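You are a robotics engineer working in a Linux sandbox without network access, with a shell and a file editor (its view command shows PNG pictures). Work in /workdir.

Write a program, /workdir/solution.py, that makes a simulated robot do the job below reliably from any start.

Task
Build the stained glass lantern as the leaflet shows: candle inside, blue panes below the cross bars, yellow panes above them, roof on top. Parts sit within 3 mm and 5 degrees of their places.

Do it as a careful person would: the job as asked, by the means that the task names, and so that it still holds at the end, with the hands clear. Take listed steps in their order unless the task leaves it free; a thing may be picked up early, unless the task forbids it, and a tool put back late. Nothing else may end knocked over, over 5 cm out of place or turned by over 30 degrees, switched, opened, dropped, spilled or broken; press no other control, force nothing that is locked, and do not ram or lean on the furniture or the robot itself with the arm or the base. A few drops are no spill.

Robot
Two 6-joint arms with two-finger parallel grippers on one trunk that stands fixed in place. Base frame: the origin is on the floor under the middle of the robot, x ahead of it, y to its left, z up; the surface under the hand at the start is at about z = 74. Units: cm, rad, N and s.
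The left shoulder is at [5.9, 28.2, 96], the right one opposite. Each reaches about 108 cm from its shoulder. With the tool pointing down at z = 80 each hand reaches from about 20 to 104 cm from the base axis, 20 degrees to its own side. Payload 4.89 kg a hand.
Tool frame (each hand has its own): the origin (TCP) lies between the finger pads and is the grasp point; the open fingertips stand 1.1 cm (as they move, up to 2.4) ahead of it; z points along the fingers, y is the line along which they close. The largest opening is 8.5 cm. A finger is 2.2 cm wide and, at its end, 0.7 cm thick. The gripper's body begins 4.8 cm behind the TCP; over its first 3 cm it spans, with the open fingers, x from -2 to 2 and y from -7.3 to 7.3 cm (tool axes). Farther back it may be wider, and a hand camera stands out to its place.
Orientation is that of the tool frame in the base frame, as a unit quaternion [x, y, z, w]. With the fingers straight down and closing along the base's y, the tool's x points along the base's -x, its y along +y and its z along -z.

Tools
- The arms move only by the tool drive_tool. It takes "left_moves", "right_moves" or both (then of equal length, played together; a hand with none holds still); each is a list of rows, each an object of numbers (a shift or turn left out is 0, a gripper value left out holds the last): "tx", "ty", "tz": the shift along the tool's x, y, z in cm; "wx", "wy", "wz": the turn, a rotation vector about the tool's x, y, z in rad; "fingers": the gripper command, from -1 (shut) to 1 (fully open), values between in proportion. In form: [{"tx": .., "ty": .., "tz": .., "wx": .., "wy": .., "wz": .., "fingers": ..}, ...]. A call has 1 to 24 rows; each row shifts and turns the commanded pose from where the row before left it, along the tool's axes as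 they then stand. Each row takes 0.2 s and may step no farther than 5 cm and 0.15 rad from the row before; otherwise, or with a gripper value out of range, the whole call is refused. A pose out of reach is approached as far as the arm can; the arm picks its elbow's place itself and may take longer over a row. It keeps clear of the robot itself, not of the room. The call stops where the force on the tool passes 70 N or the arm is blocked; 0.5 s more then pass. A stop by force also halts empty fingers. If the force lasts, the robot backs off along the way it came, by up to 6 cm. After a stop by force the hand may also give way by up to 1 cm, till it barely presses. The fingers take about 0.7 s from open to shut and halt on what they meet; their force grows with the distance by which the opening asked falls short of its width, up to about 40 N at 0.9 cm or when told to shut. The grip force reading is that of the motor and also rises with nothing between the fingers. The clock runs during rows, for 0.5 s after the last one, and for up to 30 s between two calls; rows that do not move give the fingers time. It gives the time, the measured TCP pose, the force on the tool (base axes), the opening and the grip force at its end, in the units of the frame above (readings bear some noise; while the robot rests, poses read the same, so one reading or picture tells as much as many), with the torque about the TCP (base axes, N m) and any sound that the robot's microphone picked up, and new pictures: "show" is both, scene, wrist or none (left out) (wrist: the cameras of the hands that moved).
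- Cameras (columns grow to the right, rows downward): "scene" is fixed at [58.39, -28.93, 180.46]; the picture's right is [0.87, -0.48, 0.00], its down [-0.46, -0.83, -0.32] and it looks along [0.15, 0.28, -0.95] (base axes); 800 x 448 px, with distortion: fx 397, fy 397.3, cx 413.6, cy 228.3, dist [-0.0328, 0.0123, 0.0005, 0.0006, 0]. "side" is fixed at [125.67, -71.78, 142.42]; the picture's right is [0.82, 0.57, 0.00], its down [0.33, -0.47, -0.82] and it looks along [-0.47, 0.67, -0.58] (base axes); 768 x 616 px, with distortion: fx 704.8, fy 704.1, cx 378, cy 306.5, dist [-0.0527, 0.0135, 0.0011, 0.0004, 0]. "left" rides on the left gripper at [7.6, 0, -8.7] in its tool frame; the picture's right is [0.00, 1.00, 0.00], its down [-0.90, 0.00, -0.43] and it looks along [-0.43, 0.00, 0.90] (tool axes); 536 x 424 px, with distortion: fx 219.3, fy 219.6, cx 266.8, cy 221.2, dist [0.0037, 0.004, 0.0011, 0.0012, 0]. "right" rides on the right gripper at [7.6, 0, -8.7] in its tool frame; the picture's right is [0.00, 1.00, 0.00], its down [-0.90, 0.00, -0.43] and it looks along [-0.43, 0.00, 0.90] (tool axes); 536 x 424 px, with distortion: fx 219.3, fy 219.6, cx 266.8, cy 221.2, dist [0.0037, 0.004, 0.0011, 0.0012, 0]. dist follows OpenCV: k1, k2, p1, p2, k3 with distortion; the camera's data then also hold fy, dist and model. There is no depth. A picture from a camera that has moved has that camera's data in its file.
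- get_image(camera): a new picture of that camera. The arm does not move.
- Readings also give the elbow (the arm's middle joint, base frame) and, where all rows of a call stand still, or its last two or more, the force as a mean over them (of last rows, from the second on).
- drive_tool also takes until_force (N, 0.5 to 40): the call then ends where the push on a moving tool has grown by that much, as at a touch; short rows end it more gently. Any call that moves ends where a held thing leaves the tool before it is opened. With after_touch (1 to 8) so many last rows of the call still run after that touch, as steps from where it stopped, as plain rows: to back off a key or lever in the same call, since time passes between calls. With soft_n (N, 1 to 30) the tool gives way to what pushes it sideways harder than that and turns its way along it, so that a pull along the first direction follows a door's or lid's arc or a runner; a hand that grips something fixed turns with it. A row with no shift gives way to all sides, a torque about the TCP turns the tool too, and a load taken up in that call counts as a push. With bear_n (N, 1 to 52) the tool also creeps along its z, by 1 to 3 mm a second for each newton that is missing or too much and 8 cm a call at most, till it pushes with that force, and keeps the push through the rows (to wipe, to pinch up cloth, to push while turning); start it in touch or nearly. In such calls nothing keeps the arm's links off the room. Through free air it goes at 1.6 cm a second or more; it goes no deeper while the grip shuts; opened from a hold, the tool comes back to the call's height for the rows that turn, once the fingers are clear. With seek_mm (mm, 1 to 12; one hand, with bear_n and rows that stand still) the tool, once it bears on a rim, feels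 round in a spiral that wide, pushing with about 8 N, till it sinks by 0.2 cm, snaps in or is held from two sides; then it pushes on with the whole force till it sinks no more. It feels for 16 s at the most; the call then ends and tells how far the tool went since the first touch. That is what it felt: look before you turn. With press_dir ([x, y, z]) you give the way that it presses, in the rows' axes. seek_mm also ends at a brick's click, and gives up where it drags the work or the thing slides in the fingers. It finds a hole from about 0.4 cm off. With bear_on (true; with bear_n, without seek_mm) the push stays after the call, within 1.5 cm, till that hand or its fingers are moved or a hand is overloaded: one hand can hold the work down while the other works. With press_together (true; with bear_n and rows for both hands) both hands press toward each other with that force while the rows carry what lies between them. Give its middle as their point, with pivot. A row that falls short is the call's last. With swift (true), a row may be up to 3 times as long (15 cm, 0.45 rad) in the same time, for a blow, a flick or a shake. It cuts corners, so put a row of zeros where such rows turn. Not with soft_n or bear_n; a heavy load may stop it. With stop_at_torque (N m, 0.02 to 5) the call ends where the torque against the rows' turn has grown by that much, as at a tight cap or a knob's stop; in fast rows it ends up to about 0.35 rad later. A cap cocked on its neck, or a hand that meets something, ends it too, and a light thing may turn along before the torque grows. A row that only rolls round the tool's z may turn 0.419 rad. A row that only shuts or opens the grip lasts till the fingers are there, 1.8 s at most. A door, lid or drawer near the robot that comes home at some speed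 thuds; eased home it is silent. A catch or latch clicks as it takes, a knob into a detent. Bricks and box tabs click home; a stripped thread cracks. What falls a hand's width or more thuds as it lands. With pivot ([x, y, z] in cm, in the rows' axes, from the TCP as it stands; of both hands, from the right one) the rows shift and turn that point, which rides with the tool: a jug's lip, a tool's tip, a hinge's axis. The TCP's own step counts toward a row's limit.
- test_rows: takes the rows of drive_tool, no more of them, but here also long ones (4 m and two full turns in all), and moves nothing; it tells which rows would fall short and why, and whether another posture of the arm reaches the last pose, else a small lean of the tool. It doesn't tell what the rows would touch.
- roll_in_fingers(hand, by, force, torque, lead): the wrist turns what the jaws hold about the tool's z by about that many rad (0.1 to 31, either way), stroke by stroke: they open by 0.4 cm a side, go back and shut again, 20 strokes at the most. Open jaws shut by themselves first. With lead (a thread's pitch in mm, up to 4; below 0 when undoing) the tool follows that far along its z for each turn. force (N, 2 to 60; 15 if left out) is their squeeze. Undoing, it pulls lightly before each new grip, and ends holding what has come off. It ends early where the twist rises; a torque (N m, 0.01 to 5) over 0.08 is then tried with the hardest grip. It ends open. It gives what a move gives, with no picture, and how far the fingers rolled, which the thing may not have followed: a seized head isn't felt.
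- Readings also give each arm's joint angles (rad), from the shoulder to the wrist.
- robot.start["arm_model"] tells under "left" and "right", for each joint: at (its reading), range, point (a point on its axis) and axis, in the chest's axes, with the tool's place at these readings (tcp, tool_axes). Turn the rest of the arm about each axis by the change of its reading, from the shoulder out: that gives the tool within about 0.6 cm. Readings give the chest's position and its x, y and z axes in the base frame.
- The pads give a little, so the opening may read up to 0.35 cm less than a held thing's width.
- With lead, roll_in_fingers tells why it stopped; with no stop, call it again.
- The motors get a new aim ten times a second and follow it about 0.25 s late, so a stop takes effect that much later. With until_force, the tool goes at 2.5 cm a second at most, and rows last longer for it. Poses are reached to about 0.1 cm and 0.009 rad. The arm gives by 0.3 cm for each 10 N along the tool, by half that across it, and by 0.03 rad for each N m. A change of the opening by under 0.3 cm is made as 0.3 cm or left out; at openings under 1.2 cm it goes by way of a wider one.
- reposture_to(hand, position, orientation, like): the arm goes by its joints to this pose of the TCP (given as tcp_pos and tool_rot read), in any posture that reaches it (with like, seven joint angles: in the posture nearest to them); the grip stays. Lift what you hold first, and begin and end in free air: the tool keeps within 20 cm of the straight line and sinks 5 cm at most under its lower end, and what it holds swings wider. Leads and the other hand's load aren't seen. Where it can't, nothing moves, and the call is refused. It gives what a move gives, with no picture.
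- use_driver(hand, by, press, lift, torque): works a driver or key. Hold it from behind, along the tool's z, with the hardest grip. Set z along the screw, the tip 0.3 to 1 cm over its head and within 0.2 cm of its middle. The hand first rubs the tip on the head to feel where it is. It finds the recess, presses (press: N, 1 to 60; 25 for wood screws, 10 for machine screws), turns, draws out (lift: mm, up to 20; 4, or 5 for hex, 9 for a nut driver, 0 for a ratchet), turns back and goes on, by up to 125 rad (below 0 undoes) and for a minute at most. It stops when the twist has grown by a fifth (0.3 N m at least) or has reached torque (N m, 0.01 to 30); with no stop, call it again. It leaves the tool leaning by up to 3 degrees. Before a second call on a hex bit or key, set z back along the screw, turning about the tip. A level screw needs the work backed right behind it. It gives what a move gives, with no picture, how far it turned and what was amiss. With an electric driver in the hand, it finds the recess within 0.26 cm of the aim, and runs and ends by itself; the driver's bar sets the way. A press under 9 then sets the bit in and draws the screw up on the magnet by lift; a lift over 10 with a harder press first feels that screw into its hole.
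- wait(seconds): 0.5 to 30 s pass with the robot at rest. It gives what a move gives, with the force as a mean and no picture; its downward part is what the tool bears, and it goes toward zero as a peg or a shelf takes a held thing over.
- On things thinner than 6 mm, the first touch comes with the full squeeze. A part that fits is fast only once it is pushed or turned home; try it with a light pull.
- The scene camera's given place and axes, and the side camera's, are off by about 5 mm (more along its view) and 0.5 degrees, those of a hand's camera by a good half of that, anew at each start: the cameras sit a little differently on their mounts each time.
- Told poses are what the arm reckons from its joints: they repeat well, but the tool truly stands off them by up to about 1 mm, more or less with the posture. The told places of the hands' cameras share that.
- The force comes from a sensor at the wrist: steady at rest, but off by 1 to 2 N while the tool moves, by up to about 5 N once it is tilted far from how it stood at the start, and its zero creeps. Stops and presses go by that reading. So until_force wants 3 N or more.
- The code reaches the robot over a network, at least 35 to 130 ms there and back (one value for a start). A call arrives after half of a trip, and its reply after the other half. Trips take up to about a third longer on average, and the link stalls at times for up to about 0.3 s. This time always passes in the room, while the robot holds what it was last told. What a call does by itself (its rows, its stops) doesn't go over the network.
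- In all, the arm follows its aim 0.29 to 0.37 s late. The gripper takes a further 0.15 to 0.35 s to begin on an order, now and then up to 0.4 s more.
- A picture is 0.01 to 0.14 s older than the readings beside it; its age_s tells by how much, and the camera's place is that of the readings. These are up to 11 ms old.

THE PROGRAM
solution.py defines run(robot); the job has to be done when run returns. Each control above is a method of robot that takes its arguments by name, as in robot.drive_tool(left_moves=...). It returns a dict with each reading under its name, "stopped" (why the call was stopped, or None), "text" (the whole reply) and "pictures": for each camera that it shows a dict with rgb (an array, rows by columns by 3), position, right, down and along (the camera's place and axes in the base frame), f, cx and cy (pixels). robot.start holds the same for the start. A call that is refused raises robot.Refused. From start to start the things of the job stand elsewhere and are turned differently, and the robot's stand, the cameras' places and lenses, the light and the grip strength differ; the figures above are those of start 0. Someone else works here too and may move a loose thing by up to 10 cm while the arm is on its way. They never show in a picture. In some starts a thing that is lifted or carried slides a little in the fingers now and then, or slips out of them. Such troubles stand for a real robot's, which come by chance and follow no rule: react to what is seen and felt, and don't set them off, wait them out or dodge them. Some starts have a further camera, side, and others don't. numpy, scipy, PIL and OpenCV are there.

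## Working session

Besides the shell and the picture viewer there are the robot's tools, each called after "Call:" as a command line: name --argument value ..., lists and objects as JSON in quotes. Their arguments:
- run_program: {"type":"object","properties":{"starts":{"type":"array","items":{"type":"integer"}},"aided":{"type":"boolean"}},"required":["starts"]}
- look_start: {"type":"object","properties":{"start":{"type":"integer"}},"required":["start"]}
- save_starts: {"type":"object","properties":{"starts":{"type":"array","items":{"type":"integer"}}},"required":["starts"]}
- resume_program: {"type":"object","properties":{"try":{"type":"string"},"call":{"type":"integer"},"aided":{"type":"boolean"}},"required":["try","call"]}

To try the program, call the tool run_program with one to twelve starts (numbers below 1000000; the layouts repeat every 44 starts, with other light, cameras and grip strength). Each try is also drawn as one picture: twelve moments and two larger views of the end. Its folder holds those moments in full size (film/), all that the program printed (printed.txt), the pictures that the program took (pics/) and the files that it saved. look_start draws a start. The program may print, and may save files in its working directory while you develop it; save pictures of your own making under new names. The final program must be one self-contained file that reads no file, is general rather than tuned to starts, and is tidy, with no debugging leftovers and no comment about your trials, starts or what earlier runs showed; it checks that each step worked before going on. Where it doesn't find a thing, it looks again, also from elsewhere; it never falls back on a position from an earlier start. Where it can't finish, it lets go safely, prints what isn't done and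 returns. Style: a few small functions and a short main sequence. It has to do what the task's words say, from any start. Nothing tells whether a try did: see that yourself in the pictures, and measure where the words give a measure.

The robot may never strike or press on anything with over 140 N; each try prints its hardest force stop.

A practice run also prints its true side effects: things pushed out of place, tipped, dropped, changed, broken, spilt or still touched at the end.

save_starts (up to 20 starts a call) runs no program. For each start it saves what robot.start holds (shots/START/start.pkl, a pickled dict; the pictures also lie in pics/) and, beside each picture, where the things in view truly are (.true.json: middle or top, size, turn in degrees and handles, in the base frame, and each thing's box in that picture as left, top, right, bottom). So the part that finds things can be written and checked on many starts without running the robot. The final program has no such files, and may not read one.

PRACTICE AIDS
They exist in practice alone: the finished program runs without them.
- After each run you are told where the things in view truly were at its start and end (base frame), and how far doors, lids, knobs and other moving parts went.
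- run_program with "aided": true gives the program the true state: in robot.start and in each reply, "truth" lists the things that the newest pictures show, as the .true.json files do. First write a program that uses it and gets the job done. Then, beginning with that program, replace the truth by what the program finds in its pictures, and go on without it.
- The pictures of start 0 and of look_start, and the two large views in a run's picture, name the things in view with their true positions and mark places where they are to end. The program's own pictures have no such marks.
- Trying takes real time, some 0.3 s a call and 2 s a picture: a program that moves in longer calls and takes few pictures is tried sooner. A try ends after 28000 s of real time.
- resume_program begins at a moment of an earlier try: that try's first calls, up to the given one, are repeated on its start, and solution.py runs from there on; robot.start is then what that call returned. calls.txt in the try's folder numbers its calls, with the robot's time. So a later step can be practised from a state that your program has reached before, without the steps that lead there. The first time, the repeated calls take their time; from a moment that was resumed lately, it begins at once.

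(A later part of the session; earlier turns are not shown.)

```bash
cd /workdir/dev; ls -la; cat build.py; cat p0_head.py p1_shapes.py
```

```text
total 164
drwxr-xr-x 2 agent agent  4096 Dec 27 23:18 .
drwxr-xr-x 7 agent agent  4096 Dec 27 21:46 ..
-rw-r--r-- 1 agent agent   675 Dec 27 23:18 build.py
-rw-r--r-- 1 agent agent  2115 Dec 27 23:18 dbg.py
-rw-r--r-- 1 agent agent  2563 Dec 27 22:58 dims.py
-rw-r--r-- 1 agent agent  1060 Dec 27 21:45 e1.py
-rw-r--r-- 1 agent agent  1012 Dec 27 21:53 e2.py
-rw-r--r-- 1 agent agent  1816 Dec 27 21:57 e3.py
-rw-r--r-- 1 agent agent  2300 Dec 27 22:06 e4.py
-rw-r--r-- 1 agent agent  1305 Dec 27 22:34 e5.py
-rw-r--r-- 1 agent agent    54 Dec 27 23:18 e6.py
-rw-r--r-- 1 agent agent  3876 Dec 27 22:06 lib0.py
-rw-r--r-- 1 agent agent  1365 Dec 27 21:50 m1.py
-rw-r--r-- 1 agent agent   796 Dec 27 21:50 m2.py
-rw-r--r-- 1 agent agent   528 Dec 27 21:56 m3.py
-rw-r--r-- 1 agent agent  1582 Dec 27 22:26 m4.py
-rw-r--r-- 1 agent agent  3593 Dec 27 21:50 meas.py
-rw-r--r-- 1 agent agent   176 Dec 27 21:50 mountR0.npy
-rw-r--r-- 1 agent agent  1582 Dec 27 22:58 off.py
-rw-r--r-- 1 agent agent   895 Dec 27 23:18 p0_head.py
-rw-r--r-- 1 agent agent  9463 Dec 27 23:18 p1_shapes.py
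-rw-r--r-- 1 agent agent 12932 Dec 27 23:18 p2_vision.py
-rw-r--r-- 1 agent agent  8874 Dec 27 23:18 p3_arm.py
-rw-r--r-- 1 agent agent 13179 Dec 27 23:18 p4_task.py
-rw-r--r-- 1 agent agent   327 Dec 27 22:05 sh.py
-rw-r--r-- 1 agent agent  1988 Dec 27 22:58 t1.py
-rw-r--r-- 1 agent agent  1314 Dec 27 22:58 t2.py
-rw-r--r-- 1 agent agent  2806 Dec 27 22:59 t3.py
-rw-r--r-- 1 agent agent  3048 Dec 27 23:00 t4.py
-rw-r--r-- 1 agent agent  3094 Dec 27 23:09 t5.py
-rw-r--r-- 1 agent agent   593 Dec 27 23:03 t6.py
import glob,sys,re
src=''.join(open(f).read() for f in sorted(glob.glob('/workdir/dev/p[0-9]_*.py')))
mode=sys.argv[1] if len(sys.argv)>1 else 'dbg'
if mode=='final':
    src=''.join(l for l in src.splitlines(True) if not l.rstrip().endswith('#D')).rstrip()+'\n'
else:
    src+='\n'+open('/workdir/dev/dbg.py').read()
    if mode!='dbg': src+='\n'+open('/workdir/dev/'+mode).read()
    src+='''
_run=run
def run(robot):
    try: _run(DBG.wrap(robot))
    except Exception: DBG.note(traceback.format_exc()); print(traceback.format_exc()[-600:])
    DBG.note('END')
'''
open('/workdir/solution.py','w').write(src); compile(src,'s','exec'); print(len(src.splitlines()),'lines')
"""Builds the stained glass lantern.

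Every part has a small solid model. The models are found in the hand cameras' pictures, and the
same models serve to plan grips and free paths. The right hand does the assembly; the left hand
brings what lies out of its reach and watches each fit from the side. Units: cm, rad, N.
"""
from collections import namedtuple
from functools import cached_property, lru_cache
from itertools import product

import cv2
import numpy as np
from numpy.linalg import inv, norm
from scipy.ndimage import map_coordinates
from scipy.spatial.transform import Rotation

TABLE = 74.0
QUARTER = np.pi / 2
GREY, DARK, WHITE, BRASS, COPPER, BLUE, YELLOW, PLY, STEEL = range(9)
BLUER = {GREY: 1, DARK: 1, WHITE: 1, BRASS: -1, COPPER: -1, BLUE: 1, YELLOW: -1, PLY: 1}  # than the wood around


class Setback(Exception):
    """A step did not work out; it may be tried again."""


# ---------------------------------------------------------------- poses and solids

def pose(place=(0, 0, 0), turn=(0, 0, 0)):
    T = np.eye(4)
    T[:3, :3], T[:3, 3] = Rotation.from_rotvec(turn).as_matrix(), place
    return T


def flat(x=0, y=0, z=0, yaw=0):
    """An upright pose, or an array of them."""
    x, y, z, yaw = np.broadcast_arrays(x, y, z, yaw)
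    c, s, zero = np.cos(yaw), np.sin(yaw), 0.0 * x
    return np.stack([c, -s, zero, x, s, c, zero, y, zero, zero, zero + 1, z, zero, zero, zero, zero + 1], -1).reshape(*x.shape, 4, 4)


def around(T, pivot, shifts, turns):
    """The pose shifted over a level grid and turned about an upright through the pivot."""
    x, y, yaw = (a.ravel() for a in np.meshgrid(shifts, shifts, turns))
    return flat(x + pivot[0], y + pivot[1], 0, yaw) @ flat(-pivot[0], -pivot[1]) @ T


def carry(T, points):
    return points @ T[:3, :3].T + T[:3, 3]


def turn_of(T):
    return Rotation.from_matrix(T[:3, :3]).as_rotvec()


def unit(v):
    return v / np.maximum(norm(v, axis=-1, keepdims=True), 1e-9)


def box(hx, hy, z0, z1, x=0, y=0, top=None, **looks):
    """A box between two heights; top = (hx, hy, x, y) gives it another upper face."""
    corners = np.array([[1, -1], [1, 1], [-1, 1], [-1, -1]])
    tx, ty, *middle = top or (hx, hy, x, y)
    return dict(low=np.c_[corners * (hx, hy) + (x, y), [z0] * 4],
                high=np.c_[corners * (tx, ty) + middle, [z1] * 4], **looks)


def drum(radius, z0, z1, sides=24, **looks):
    a = np.arange(sides) * 2 * np.pi / sides
    circle = radius * np.c_[np.cos(a), np.sin(a)]
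    return dict(low=np.c_[circle, [z0] * sides], high=np.c_[circle, [z1] * sides], **looks)


class Shape:
    """Convex solids, with points along their edges and on their faces.

    A solid's "edges" names those that show well in pictures (low, high, side), "colour" its
    colour class; a "hollow" one is a recess, of which only the rim counts.
    """

    def __init__(self, *solids, step=0.4):
        planes, edges, spots = [], [], []
        for solid in solids:
            low, high, shown = solid["low"], solid["high"], solid.get("edges", "low high side")
            sides = unit(np.cross(np.roll(low, -1, 0) - low, high - low))
            up, round_ = np.array([0, 0, 1.0]), len(low) > 4
            if not solid.get("hollow"):
                normals = np.vstack([sides, up, -up])
                planes.append(np.c_[normals, (normals * np.vstack([low, high[0], low[0]])).sum(1)])
            for i, side in enumerate(sides):
                j = (i + 1) % len(low)
                for name, a, b, one, other in (("low", low[i], low[j], side, -up),
                                               ("high", high[i], high[j], 0.01 * side - up if solid.get("hollow") else side, up),
                                               ("side", low[i], high[i], side, sides[i - 1])):
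                    count = max(1 + (len(low) == 4), round(norm(b - a) / step))
                    outline = solid.get("outline", False) or (round_ and name == "side")
                    along = unit(b - a) * (-1 if np.cross(one, other) @ (b - a) < 0 else 1)
                    edges += [[*(a + (b - a) * (k + 0.5) / count), *along, *one, *other, name in shown, outline,
                               BLUER.get(solid.get("colour"), 0)] for k in range(count)]
                if "colour" in solid and i % max(1, len(low) // 8) == 0:
                    for u, v in product((0.2, 0.5, 0.8)[round_:3 - round_], (0.25, 0.7)):
                        foot, head = low[i] + u * (low[j] - low[i]), high[i] + u * (high[j] - high[i])
                        spots.append([*(foot + v * (head - foot)), *side, solid["colour"]])
                    for face, normal in ((high, up), (low, -up)):
                        spots.append([*(0.7 * face[i] + 0.3 * face.mean(0)), *normal, solid["colour"]])
        self.planes, self.starts = np.vstack(planes), np.cumsum([0] + [len(p) for p in planes[:-1]])
        self.corners = [np.vstack([s["low"], s["high"]]) for s in solids if not s.get("hollow")]
        edges = np.array(edges)
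        self.points = np.vstack([edges[:, :3], *self.corners])
        self.edges = edges[(edges[:, 12] > 0) & (self.distance(edges[:, :3]) > -0.03)]
        spots = np.array(spots).reshape(-1, 7)
        self.spots = spots[self.distance(spots[:, :3] + 0.05 * spots[:, 3:6]) > 0]
        self.middle = (self.points.min(0) + self.points.max(0)) / 2
        self.half = np.ptp(self.points, axis=0) / 2

    def distance(self, points):
        """How far the points lie outside the shape, at least."""
        beyond = points @ self.planes[:, :3].T - self.planes[:, 3]
        return np.maximum.reduceat(beyond, self.starts, axis=1).min(1)

    def hides(self, eye, points, swell):
        """Which lines of sight from the eye to the points pass through the swollen shape."""
        room = self.planes[:, 3] + swell - self.planes[:, :3] @ eye
        rate = (points - eye) @ self.planes[:, :3].T + 1e-12
        enter = np.maximum.reduceat(np.where(rate < 0, room / rate, 0), self.starts, axis=1)
        leave = np.minimum.reduceat(np.where(rate > 0, room / rate, 1), self.starts, axis=1)
        return ((enter < leave) & (leave * norm(points - eye, axis=1)[:, None] > 2)).any(1)

    def facing(self, edges, eyes):
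        """Which edge points each eye can see, and which way round those on the outline run."""
        one, other = (eyes @ edges[:, k:k + 3].T > (edges[:, :3] * edges[:, k:k + 3]).sum(1) for k in (6, 9))
        return np.where(edges[:, 13] > 0, one ^ other, one | other), one.astype(np.float32) - other


class Thing:
    def __init__(self, name, shape, T):
        self.name, self.shape, self.T, self.lost = name, shape, T, False

    @property
    def middle(self):
        return carry(self.T, self.shape.middle)

    def gap(self, other, within=2.0):
        """The clearance between two things, counted up to `within`."""
        least = within
        if norm(self.middle - other.middle) < norm(self.shape.half) + norm(other.shape.half) + within:
            for a, b in ((self, other), (other, self)):
                points = carry(inv(b.T) @ a.T, a.shape.points)
                points = points[(abs(points - b.shape.middle) < b.shape.half + within).all(1)]
                least = b.shape.distance(points).min(initial=least)
        return least


# ---------------------------------------------------------------- the parts and the gripper

CORNERS = [(3.8, 3.8), (-3.8, 3.8), (-3.8, -3.8), (3.8, -3.8)]
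SIDES = [(3.8, 0, QUARTER), (0, 3.8, 0), (-3.8, 0, QUARTER), (0, -3.8, 0)]
FLOOR = 0.6
PANE_SLOTS = list(product((-7.8, -2.6, 2.6, 7.8), (0.3, 9.5)))

FOOT = Shape(box(5.8, 5.8, 0, 0.7, edges="high", colour=DARK),
             *[box(1.13, 1.13, 0.7, 3.0, x, y, edges="side") for x, y in CORNERS],
             *[box(half, half, 2, z, x, y, edges="high", hollow=True) for x, y in CORNERS for half, z in ((1.13, 3.2), (0.71, 3.05))],
             *[box(*((0.8, 2.67) if x else (2.67, 0.8)), 0.7, 3.14, x, y, edges="high") for x, y, _ in SIDES],
             drum(2.54, 0.7, 3.2, 32, edges="high"), drum(2.06, 2, 3.2, 32, edges="high", hollow=True))
SLEEVE = Shape(drum(2.0, 0, 2.8, edges="high side", colour=BRASS), drum(1.74, 2, 2.8, edges="high", hollow=True))
CANDLE = Shape(drum(1.69, 0, 4.6, colour=WHITE), drum(0.4, 4.6, 6.4, 8, edges=""))
POST = Shape(box(0.7, 0.7, 0, 15, colour=STEEL),
             *[box(*half, 0, 15, edges="side") for half in ((0.701, 0.24), (0.24, 0.701))])
BAR = Shape(box(2.9, 0.45, 0, 1.0, colour=GREY), *[box(0.29, 0.15, 0, 1.0, x, outline=True) for x in (-3.16, 3.16)], step=0.3)
PANES = {colour: Shape(box(3.45, 0.15, 0, 5.4, outline=True, colour=colour)) for colour in (BLUE, YELLOW)}
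ROOF = Shape(box(4.9, 4.9, 0, 1.15, edges=""), box(5.42, 5.42, 1.15, 4.0, top=(0.9, 0.9, 0, 0), edges="low side", colour=COPPER),
             drum(1.05, 4.0, 6.3, edges="high"))
TRAY = Shape(box(10.1, 13.8, 0, FLOOR, edges=""), box(10.1, 13.8, 0, 0.75, edges="high", colour=PLY, hollow=True),
             *[box(0.2, 14.2, 0, 0.9, x, 0, edges="") for x in (-10.3, 10.3)],
             *[box(10.1, 0.2, 0, 0.9, 0, y, edges="") for y in (-14, 14)], step=0.6)
RACK_PLACES = list(product((-3.5, 3.5), (-3.4, 3.4)))
RACK = Shape(*[box(half, half, low, high, x, y, edges="high side", colour=STEEL)
               for x, y in RACK_PLACES for half, low, high in ((1.15, 0, 2.5), (0.7, 2.5, 15))], step=0.8)
PANE_HOLDER, POST_HOLDER = Shape(box(3.9, 0.5, 0, 1.3)), Shape(box(1.15, 1.15, 0, 2.5))


def tips(opening):
    """How far the fingertips stand ahead of the TCP."""
    return np.interp(opening, [0, 1.5, 3, 4.5, 6, 7.3, 8.5], [2.4, 2.4, 2.33, 2.17, 1.9, 1.55, 1.1])


@lru_cache(None)
def gripper(opening):
    end, solids = tips(opening), []
    for side in (-1, 1):
        pad = side * opening / 2
        solids += [box(1.1, 0.35, end - 0.7, end, 0, pad + side * 0.35),
                   box(1.1, 0.68, end - 3.75, end - 0.7, 0, pad + side * 0.68),
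                   box(1.5, 1.55, end - 4.4, end - 3.4, 0, pad + side * 1.55, top=(1.45, 0.7, 0, pad + side * 0.7)),
                   box(2.0, 3.3, -7.0, end - 4.4, 0, side * (3.2 + opening / 10), top=(2.0, 1.6, 0, pad + side * 1.6))]
    return Shape(*solids, box(2.0, 6.5, -9, -7), box(2.0, 4.0, -7, -4.8), drum(3.8, -18, -8.5, 8), drum(5.4, -30, -18, 8),
                 box(1.4, 1.7, -12.7, -8.7, -3.9), box(3.2, 1.7, -13, -8.4, 6.9), step=0.8)
```

```bash
cd /workdir/dev; cat p2_vision.py p3_arm.py
```

```text
# ---------------------------------------------------------------- seeing

def ramp(value, none, full):
    return np.clip((value - none) / (full - none), 0, 1)


def slopes_of(image):
    return [cv2.Sobel(image, cv2.CV_32F, *order) / 8 for order in ((1, 0), (0, 1))]


class View:
    """One picture of a hand camera, freed of distortion, with the camera's pose."""

    def __init__(self, picture, arm, hands):
        self.arm, self.hands = arm, hands
        axes = Rotation.from_matrix(np.transpose([picture[k] for k in ("right", "down", "along")]))
        self.told = pose(picture["position"], axes.as_rotvec())
        self.T = self.told @ arm.mount
        self.focal = np.array([picture["f"], picture.get("fy", picture["f"])])
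        self.centre = np.array([picture["cx"], picture["cy"]]) - 0.5
        K = np.diag([*self.focal, 1.0])
        K[:2, 2] = self.centre
        self.size = np.array(picture["rgb"].shape[1::-1])
        maps = cv2.initUndistortRectifyMap(K, np.array(picture.get("dist", [0.0] * 5)), None, K, tuple(self.size), cv2.CV_32FC1)
        self.rgb = cv2.remap(picture["rgb"].astype(np.float32), *maps, cv2.INTER_CUBIC, borderMode=cv2.BORDER_REPLICATE).clip(0, 255)

    def pixels(self, points):
        local = (points - self.T[:3, 3]) @ self.T[:3, :3]
        return local[..., :2] / np.maximum(local[..., 2:], 0.5) * self.focal + self.centre

    def within(self, pixels, border=4):
        return ((pixels > border) & (pixels < self.size - 1 - border)).all(-1)

    @cached_property
    def smooth(self):
        return cv2.GaussianBlur(np.sqrt(self.rgb + 10), (0, 0), 0.6)

    @cached_property
    def lines(self):
        """At each pixel: how surely an edge passes (a vector at twice its angle), and where it gets bluer."""
        gx, gy = slopes_of(self.smooth)
        xx, yy, xy = (cv2.GaussianBlur((a * b).sum(2), (0, 0), 0.7) for a, b in ((gx, gx), (gy, gy), (gx, gy)))
        bluer = np.dstack(slopes_of(cv2.GaussianBlur(self.tints[..., 1], (0, 0), 0.8)))
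        crest = (xx + yy) / (cv2.dilate(xx + yy, np.ones((3, 3))) + 1e-6)
        return np.dstack([np.dstack([xx - yy, 2 * xy]) * (crest ** 2 / (xx + yy + 0.06))[..., None],
                          bluer / np.sqrt((bluer ** 2).sum(2, keepdims=True) + 0.0002)])

    @cached_property
    def tints(self):
        """Redness, blueness and brightness at each pixel."""
        red, green, blue = cv2.split(np.log(cv2.GaussianBlur(self.rgb, (0, 0), 1) + 8))
        return np.dstack([red - green, blue - green, green])

    def table_tint(self):
        points = np.array(list(product(np.arange(68, 104.0), np.arange(-56, 28.0), [TABLE])))
        u, v = self.pixels(points).T.astype(int).clip(0, self.size[:, None] - 1)
        return np.median(self.tints[v, u][self.uncovered([])[v, u] > 0], axis=0)

    @cached_property
    def colours(self):
        """How well each pixel suits each colour class, judged against the table's wood."""
        red, blue, light = cv2.split(self.tints - np.float32([*self.arm.wood, 0]))
        off_wood = np.hypot(red, blue)[:self.size[1] * 2 // 3]
        light = light - np.median(light[:len(off_wood)][off_wood < max(0.06, np.percentile(off_wood, 5))])
        rust = red + blue / 2
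        return np.dstack([ramp(blue - 0.3 * light.clip(0, 0.3), -0.05, 0.15) * ramp(blue, 0.45, 0.35),
                          ramp(light, 0, -0.5) * ramp(blue, -0.15, 0.1) * ramp(blue, 0.45, 0.35),
                          ramp(light, -0.3, 0.45) * ramp(blue, 0.03, 0.2),
                          ramp(blue, -0.2, -0.45) * ramp(light, 0.2, -0.2) * ramp(rust, 0.12, 0),
                          ramp(rust, 0.06, 0.18) * ramp(blue, 0.2, 0.05),
                          ramp(blue, 0.3, 0.5),
                          ramp(blue, -0.15, -0.35) * ramp(light, -0.7, -0.3) * ramp(rust, 0.05, -0.05),
                          ramp(blue, 0.03, 0.1) * ramp(light, -0.3, 0.1) * ramp(blue, 0.45, 0.35),
                          ramp(blue, -0.25, 0.2) * ramp(blue, 0.45, 0.35)])

    def uncovered(self, things):
        """1 where neither a hand nor one of the things fills the picture."""
        mask = np.zeros(self.size[::-1], np.float32)
        mask[3:-3, 3:-3] = 1
        for thing in [*things, *self.hands]:
            for corners in thing.shape.corners[thing.name in ("tray", "surroundings"):]:
                points = carry(thing.T, corners)
                if ((points - self.T[:3, 3]) @ self.T[:3, 2]).min() > 1:
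                    outline = cv2.convexHull(self.pixels(points).round().astype(np.int32))
                    cv2.polylines(cv2.fillConvexPoly(mask, outline, 0), [outline], True, 0, 3)
        return mask

    def edges_of(self, thing, things):
        """The thing's edge points in plain sight and their directions, in the base frame."""
        eye, shape = self.T[:3, 3], thing.shape
        edges = shape.edges[shape.facing(shape.edges, carry(inv(thing.T), eye))[0]]
        points = carry(thing.T, edges[:, :3])
        seen = self.within(self.pixels(points), 7)
        for other in {thing, *things, *self.hands}:
            if seen.any() and other.name != "surroundings":
                swell = 0.15 if other in self.hands else -0.03
                back = inv(other.T)
                seen[seen] = ~other.shape.hides(carry(back, eye), carry(back, points[seen]), swell)
        return points[seen], edges[seen, 3:6] @ thing.T[:3, :3].T

    def match(self, points, directions, radius):
        """Looks across each edge point for the picture's edge: offsets, weights and slopes."""
        at = self.pixels(points)
        along = unit(self.pixels(points + 0.01 * directions) - at)
        across = along[:, ::-1] * (1, -1)
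        steps = np.arange(-radius - 0.75, radius + 0.8, 0.25)
        grid = at[:, None, None] + steps[:, None, None] * across[:, None, None] + [[-1], [0], [1]] * along[:, None, None]
        profile = np.stack([map_coordinates(self.smooth[..., c], [grid[..., 1], grid[..., 0]], order=1, mode="nearest")
                            for c in range(3)], -1).mean(2)
        rise = norm(profile[:, 4:] - profile[:, :-4], axis=2)
        before, here, after, steps = rise[:, :-2], rise[:, 1:-1], rise[:, 2:], steps[3:-3]
        peaks = np.where((here >= before) & (here >= after), here, 0)
        best = np.arange(len(at)), np.argmax(peaks * np.exp(-0.5 * (steps / radius) ** 2), 1)
        bend = np.minimum(before[best] - 2 * here[best] + after[best], -1e-6)
        offsets = steps[best[1]] + 0.125 * np.clip((before[best] - after[best]) / bend, -1, 1)
        slopes = np.stack([((self.pixels(points + 0.01 * axis) - at) * across).sum(1) for axis in np.eye(3)], 1) / 0.01
        return offsets, np.clip(peaks[best] / 0.5 - 0.2, 0, 1), slopes


class Play:
    """Room for things or cameras to move as one, with its spread along and about a frame's axes."""

    def __init__(self, members, spread, frame=None):
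        self.members, self.spread, self.frame, self.moved = members, np.array(spread) + 1e-5, frame, np.zeros(6)

    def frame_of(self, member):
        return member.T if self.frame is None else self.frame


def fit(fitted, views, plays, things, radii=(3, 2, 1.5, 1.5)):
    """Moves the plays' members until the fitted things' edges lie on those in the pictures."""
    spread = np.concatenate([play.spread for play in plays])
    for radius in radii:
        rows, offsets, weights = [np.zeros((0, len(spread)))], [[]], [[]]
        for view, thing in product(views, fitted):
            points, directions = view.edges_of(thing, things)
            offset, weight, slopes = view.match(points, directions, radius)
            row = np.zeros((len(points), len(plays), 6))
            for (k, play), (member, sign) in product(enumerate(plays), ((thing, 1), (view, -1))):
                if member in play.members:
                    F = play.frame_of(member)
                    row[:, k] += sign * np.hstack([slopes @ F[:3, :3], np.cross(points - F[:3, 3], slopes) @ F[:3, :3]])
            rows.append(row.reshape(len(points), len(spread)))
            offsets.append(offset)
            weights.append(weight)
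        J, offsets, weights = np.vstack(rows), np.concatenate(offsets), np.concatenate(weights)
        moved, step = np.concatenate([play.moved for play in plays]), np.zeros(len(spread))
        for scale in (radius, radius / 2, radius / 3, radius / 3):
            JW = J.T * (weights / (1 + ((offsets - J @ step) / scale) ** 2))
            step = np.linalg.solve(JW @ J + np.diag(spread ** -2), JW @ offsets - moved / spread ** 2)
        for play, change in zip(plays, step.reshape(-1, 6)):
            play.moved = play.moved + change
            for member in play.members:
                F = play.frame_of(member)
                member.T = F @ pose(change[:3], change[3:]) @ inv(F) @ member.T


class Search:
    """Rates poses of a shape by the edges and colours that the known things leave unexplained."""

    def __init__(self, views, things):
        self.views, self.maps = views, {}
        self.masks = [view.uncovered(things) for view in views]

    def line_maps(self, blur):
        if blur not in self.maps:
            self.maps[blur] = [cv2.GaussianBlur(view.lines * mask[..., None], (0, 0), blur)
                               for view, mask in zip(self.views, self.masks)]
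        return self.maps[blur]

    def rate(self, shape, poses, blur=0.5, edges=120):
        edges, spots = shape.edges[::1 + len(shape.edges) // edges], shape.spots[::1 + len(shape.spots) // 150]
        classes, sums = spots[:, 6].astype(int), np.zeros((6, len(poses)))
        for view, mask, lines in zip(self.views, self.masks, self.line_maps(blur)):
            chosen = np.flatnonzero(view.within(view.pixels(poses[:, :3] @ np.r_[shape.middle, 1]), 0))
            for part in np.array_split(chosen, 1 + len(chosen) // 1500):
                M = np.float32(inv(view.T) @ poses[part])[:, :3]
                eyes = -np.einsum("kji,kj->ki", M[..., :3], M[..., 3])
                (x, y, z), at = self.project(view, M, edges)
                dx, dy, dz = np.moveaxis(M[..., :3] @ np.float32(edges[:, 3:6].T), 1, 0)
                nx, ny = y * dz - z * dy, z * dx - x * dz
                length = np.sqrt(nx * nx + ny * ny) + 1e-6
                nx, ny, line = nx / length, ny / length, lines[at]
                seen, side = shape.facing(edges, eyes)
                weight, side, counted = seen * length / (z * z + 100), side * edges[:, 14], 0.85 * mask[at] + 0.15
                _, at = self.project(view, M, spots)
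                shown = mask[at] * (unit(eyes - shape.middle) @ spots[:, 3:6].T).clip(0)
                sums[:, part] += [term.sum(1) for term in (
                    weight * (line[..., 0] * (nx * nx - ny * ny) + line[..., 1] * 2 * nx * ny), weight * counted,
                    weight * -side * (line[..., 2] * nx + line[..., 3] * ny), weight * abs(side) * counted,
                    shown * view.colours[(*at, classes)], shown)]
        edge, outline, colour = sums[0::2] / (sums[1::2] + [[0.05], [0.05], [0.5]])
        return np.sqrt(edge.clip(0) * (outline if edges[:, 14].any() else edge).clip(0)) * (0.3 + 0.7 * colour)

    @staticmethod
    def project(view, M, rows):
        x, y, z = np.moveaxis(M[..., :3] @ np.float32(rows[:, :3].T) + M[..., 3:], 1, 0)
        z = z.clip(1)
        return (x, y, z), tuple((c / z * float(view.focal[k]) + float(view.centre[k] + 0.5)).astype(np.int32).clip(0, view.size[k] - 1)
                                for k, c in ((1, y), (0, x)))

    def best(self, shape, poses, step, tries=3):
        """The best separate matches near the given poses, which lie a step apart: [(rating, pose)]."""
        rating, middles, found = self.rate(shape, poses, 2.5 * step, 60), poses[:, :3] @ np.r_[shape.middle, 1], []
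        while len(found) < tries and rating.max(initial=0) > 0:
            T = poses[rating.argmax()]
            rating[rating.argmax()] = 0
            for fine, blur in ((step, 2.5 * step), (step / 2, 1.2), (step / 4, 0.8)):
                shifts = fine * np.arange(-2, 3)
                near = around(T, carry(T, shape.middle), shifts, shifts / norm(shape.half) / 1.5)
                scores = self.rate(shape, near, blur)
                T = near[scores.argmax()]
            rating[(abs(carry(inv(T), middles) - shape.middle) < 1.4 * shape.half + step).all(1)] = 0
            found.append((scores.max(), T))
        return sorted(found, key=lambda match: -match[0])

    def tinted(self, colour, points):
        """How well the pictures suit a colour class at the points."""
        total, count = np.zeros(len(points)), 0.3
        for view, mask in zip(self.views, self.masks):
            u, v = view.pixels(points).T.astype(int).clip(0, view.size[:, None] - 1)
            total, count = total + mask[v, u] * cv2.blur(view.colours[..., colour], (3, 3))[v, u], count + mask[v, u]
        return total / count


# ---------------------------------------------------------------- moving

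DOWN = np.diag([-1.0, 1, -1, 1])
CAMERA = np.array([7.6, 0, -8.7])
OPEN = 8.5


def pointing(x=0, y=0, z=0, yaw=0, lean=0):
    """A tool pose that points down and leans about its closing line."""
    return flat(x, y, z, yaw) @ DOWN @ pose(turn=(0, lean, 0))


def raised(T, height):
    return flat(z=height) @ T


def split(T):
    """A tool pose as place, swing away from straight down, and twist about the upright."""
    swing = unit(np.cross((0, 0, -1), T[:3, 2])) * np.arccos(np.clip(-T[2, 2], -1, 1))
    upright = pose(turn=-swing) @ T @ DOWN
    return np.r_[T[:3, 3], swing[:2], np.arctan2(upright[1, 0], upright[0, 0])]


def between(start, end, step, turn=0.13):
    """Evenly spaced tool poses after start, up to end."""
    a, b = split(start), split(end)
    count = int(max(norm((b - a)[:3]) / step, norm((b - a)[3:]) / turn)) + 1
    v = a + (b - a) * np.arange(1, count + 1)[:, None] / count
    poses = flat(*v[:, :3].T, v[:, 5]) @ DOWN
    poses[:, :3, :3] = Rotation.from_rotvec(np.c_[v[:, 3:5], np.zeros(count)]).as_matrix() @ poses[:, :3, :3]
    return list(poses)


class Arm:
    def __init__(self, robot, side, things):
        self.robot, self.side, self.things = robot, side, things
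        model = robot.start["arm_model"][side]
        self.base = np.add(robot.start["chest position"], model["point"][0])
        self.offset = 13.3 if side == "right" else -13.3
        self.other = self.held = self.hold = None
        self.mount, self.wood = np.eye(4), None
        self.read(robot.start)
        self.aim = self.T

    def read(self, reply):
        self.T = pose(reply[self.side + "_tcp_pos"], Rotation.from_quat(reply[self.side + "_tool_rot"]).as_rotvec())
        self.opening, self.force = reply[self.side + "_width"], np.array(reply[self.side + "_wrist_force"])
        if self.held:
            self.held.T = self.T @ self.hold

    def hand(self, T=None, opening=None):
        opening = self.opening if opening is None else opening
        return Thing("hand", gripper(round(min(max(opening, 0), OPEN), 1)), self.T if T is None else T)

    def look(self):
        picture = self.robot.get_image(camera=self.side)["pictures"][self.side]
        view = View(picture, self, [self.hand(), self.other.hand()])
        DBG.view(view, picture)  #D
        return view

    def joints(self, T):
        """The reach left over at this tool pose (below 0: none), and the places of the wrist's joints."""
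        wrist = T[:3, 3] - 24.2 * T[:3, 2]
        x, y, _ = wrist - self.base
        heading = np.arctan2(y, x) - np.arcsin(self.offset / max(np.hypot(x, y), 14))
        across = np.array([-np.sin(heading), np.cos(heading), 0])
        link = np.cross(T[:3, 2], across)
        elbow_side = wrist - 10 * unit(link)
        forearm = elbow_side - self.offset * across
        awkward = norm(link) < 0.4 or T[:3, 0] @ unit(link) > 0.95 or abs(split(T)[5]) > 2.6
        return -1 if awkward else 81.3 - norm(forearm - self.base), np.array([wrist, elbow_side, forearm])

    def room(self, T, opening=None, without=(), loaded=False):
        """The clearance of the arm at this tool pose, counted up to 2 cm; below 0 if out of reach."""
        spare, joints = self.joints(T)
        if spare < 0:
            return -9
        hand, other = self.hand(T, opening), self.other.hand()
        movers = [hand] + [Thing("load", self.held.shape, T @ self.hold) for _ in range(bool(loaded and self.held))]
        least = min(joints[:, 2].min() - TABLE - 8, hand.gap(other, 4.5) - 2.5,
                    norm(joints[:, None] - self.other.joints(self.other.T)[1], axis=2).min() - 14,
                    *[carry(m.T, m.shape.points)[:, 2].min() - TABLE for m in movers])
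        for thing in self.things:
            if thing is not self.held and thing not in without and least > -0.5:
                least = min(least, *[m.gap(thing) for m in movers])
                if thing.shape.half[2] > 4:
                    least = min(least, thing.shape.distance(carry(inv(thing.T), joints)).min() - 6.5)
        return least

    def fits(self, T, opening, rise, without=(), least=0.08):
        """Whether the hand can come straight down to this pose from `rise` above it."""
        heights = np.r_[0, np.linspace(rise, 0, int(rise / 2.5) + 1, endpoint=False)]
        return (self.joints(raised(T, rise))[0] > 0
                and all(self.room(raised(T, h), opening, without) > least + 0.02 * h for h in heights))

    def drive(self, poses, **options):
        """Leads the tool through the poses; tells whether it got to the last one without a stop."""
        for first in range(0, len(poses), 24):
            line = [self.aim, *poses[first:first + 24]]
            steps = [inv(a) @ b for a, b in zip(line, line[1:])]
            rows = [dict(zip(("tx", "ty", "tz", "wx", "wy", "wz"), map(float, (*s[:3, 3], *turn_of(s))))) for s in steps]
            reply = self.robot.drive_tool(**{self.side + "_moves": rows}, **options)
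            self.read(reply)
            self.aim = line[-1]
            DBG.drive(self, reply, options)  #D
            if reply["stopped"] or norm(self.T[:3, 3] - self.aim[:3, 3]) > 0.4:
                self.aim = self.T
                return False
        return True

    def move(self, goal, step=4.8):
        self.follow(between(self.aim, goal, step))

    def follow(self, poses):
        arrived = self.drive(poses)
        self.check_hold()
        if not arrived:
            raise Setback(f"the {self.side} hand was stopped on its way")

    def check_hold(self):
        if self.held and self.opening < self.width - min(0.5, 0.6 * self.width):
            part, self.held = self.held, None
            part.lost = True
            self.things.remove(part)
            raise Setback(f"the {part.name} slipped out of the {self.side} hand")

    def lower(self, legs, force=4):
        """Goes down along (pose, step) legs until something is touched; gives the height left to go."""
        poses = [self.aim]
        for goal, step in legs:
            poses += between(poses[-1], goal, step)
        aimed, offset = poses[-1], self.T[:3, 3] - self.aim[:3, 3]
        if not self.drive(poses[1:], until_force=force):
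            self.aim = raised(aimed, self.T[2, 3] - aimed[2, 3])
        self.check_hold()
        return self.T[2, 3] - aimed[2, 3]

    def settle(self, goal, point):
        """Comes down on the pose so that a point of the tool frame stands as exactly as the arm allows."""
        for _ in range(4):
            self.aim = self.T
            self.follow(between(self.aim, raised(goal, 0.4), 1.5) + between(raised(goal, 0.4), goal, 0.25))
            miss = carry(self.T, point) - carry(goal, point)
            DBG.note("   settle miss", miss)  #D
            if norm(miss[:2]) < 0.045:
                break

    def grip(self, opening):
        self.read(self.robot.drive_tool(**{self.side + "_moves": [{"fingers": 2 * opening / OPEN - 1}]}))
        DBG.note("   grip", self.side, opening, "->", self.opening, "F", self.force)  #D

    def travel(self, goal, opening=None):
        """Goes to the pose by the lowest free way, and then has the opening asked for."""
        if norm(self.T[:3, 3] - self.aim[:3, 3]) > 0.2:
            self.aim = self.T
        if opening is not None and opening < self.opening - 0.3:
            self.grip(opening)
        way, step = self.route(goal), 3.5 if self.held else 4.8
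        self.follow([T for a, b in zip(way, way[1:]) for T in [*between(a, b, step), b]][:-1])
        if opening is not None and opening > self.opening + 0.3:
            self.grip(opening)

    def route(self, goal):
        start = self.aim
        ends = [(T[:3, 3], self.room(T, loaded=True) - 0.15) for T in (start, goal)]

        def free(a, b):
            poses = between(a, b, 1.3, 0.12)
            return all(self.room(T, loaded=True) > max(-0.4, min(1.3, *[least + 0.15 * norm(T[:3, 3] - p) for p, least in ends]))
                       for T in poses[2::3] + poses[1::3] + poses[::3])

        @lru_cache(None)
        def corner(end, level, back):
            T = (start, goal)[end]
            via = pose(back * unit((self.base - T[:3, 3]) * (1, 1, 0))) @ raised(T, max(0, level - T[2, 3]))
            return via if free(*((T, via), (via, T))[end]) else None

        if free(start, goal):
            return [start, goal]
        lowest = min(start[2, 3], goal[2, 3])
        for rise, *backs in sorted(product((2, 5, 8, 12, 16, 21, 26), *[(0, 3, 8, 16, 26)] * 2), key=lambda c: 1.5 * c[0] + c[1] + c[2]):
            a, b = (corner(end, lowest + rise, back) for end, back in enumerate(backs))
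            if a is not None and b is not None and free(a, b):
                return [start, a, b, goal]
        raise Setback(f"the {self.side} hand finds no free way")
```

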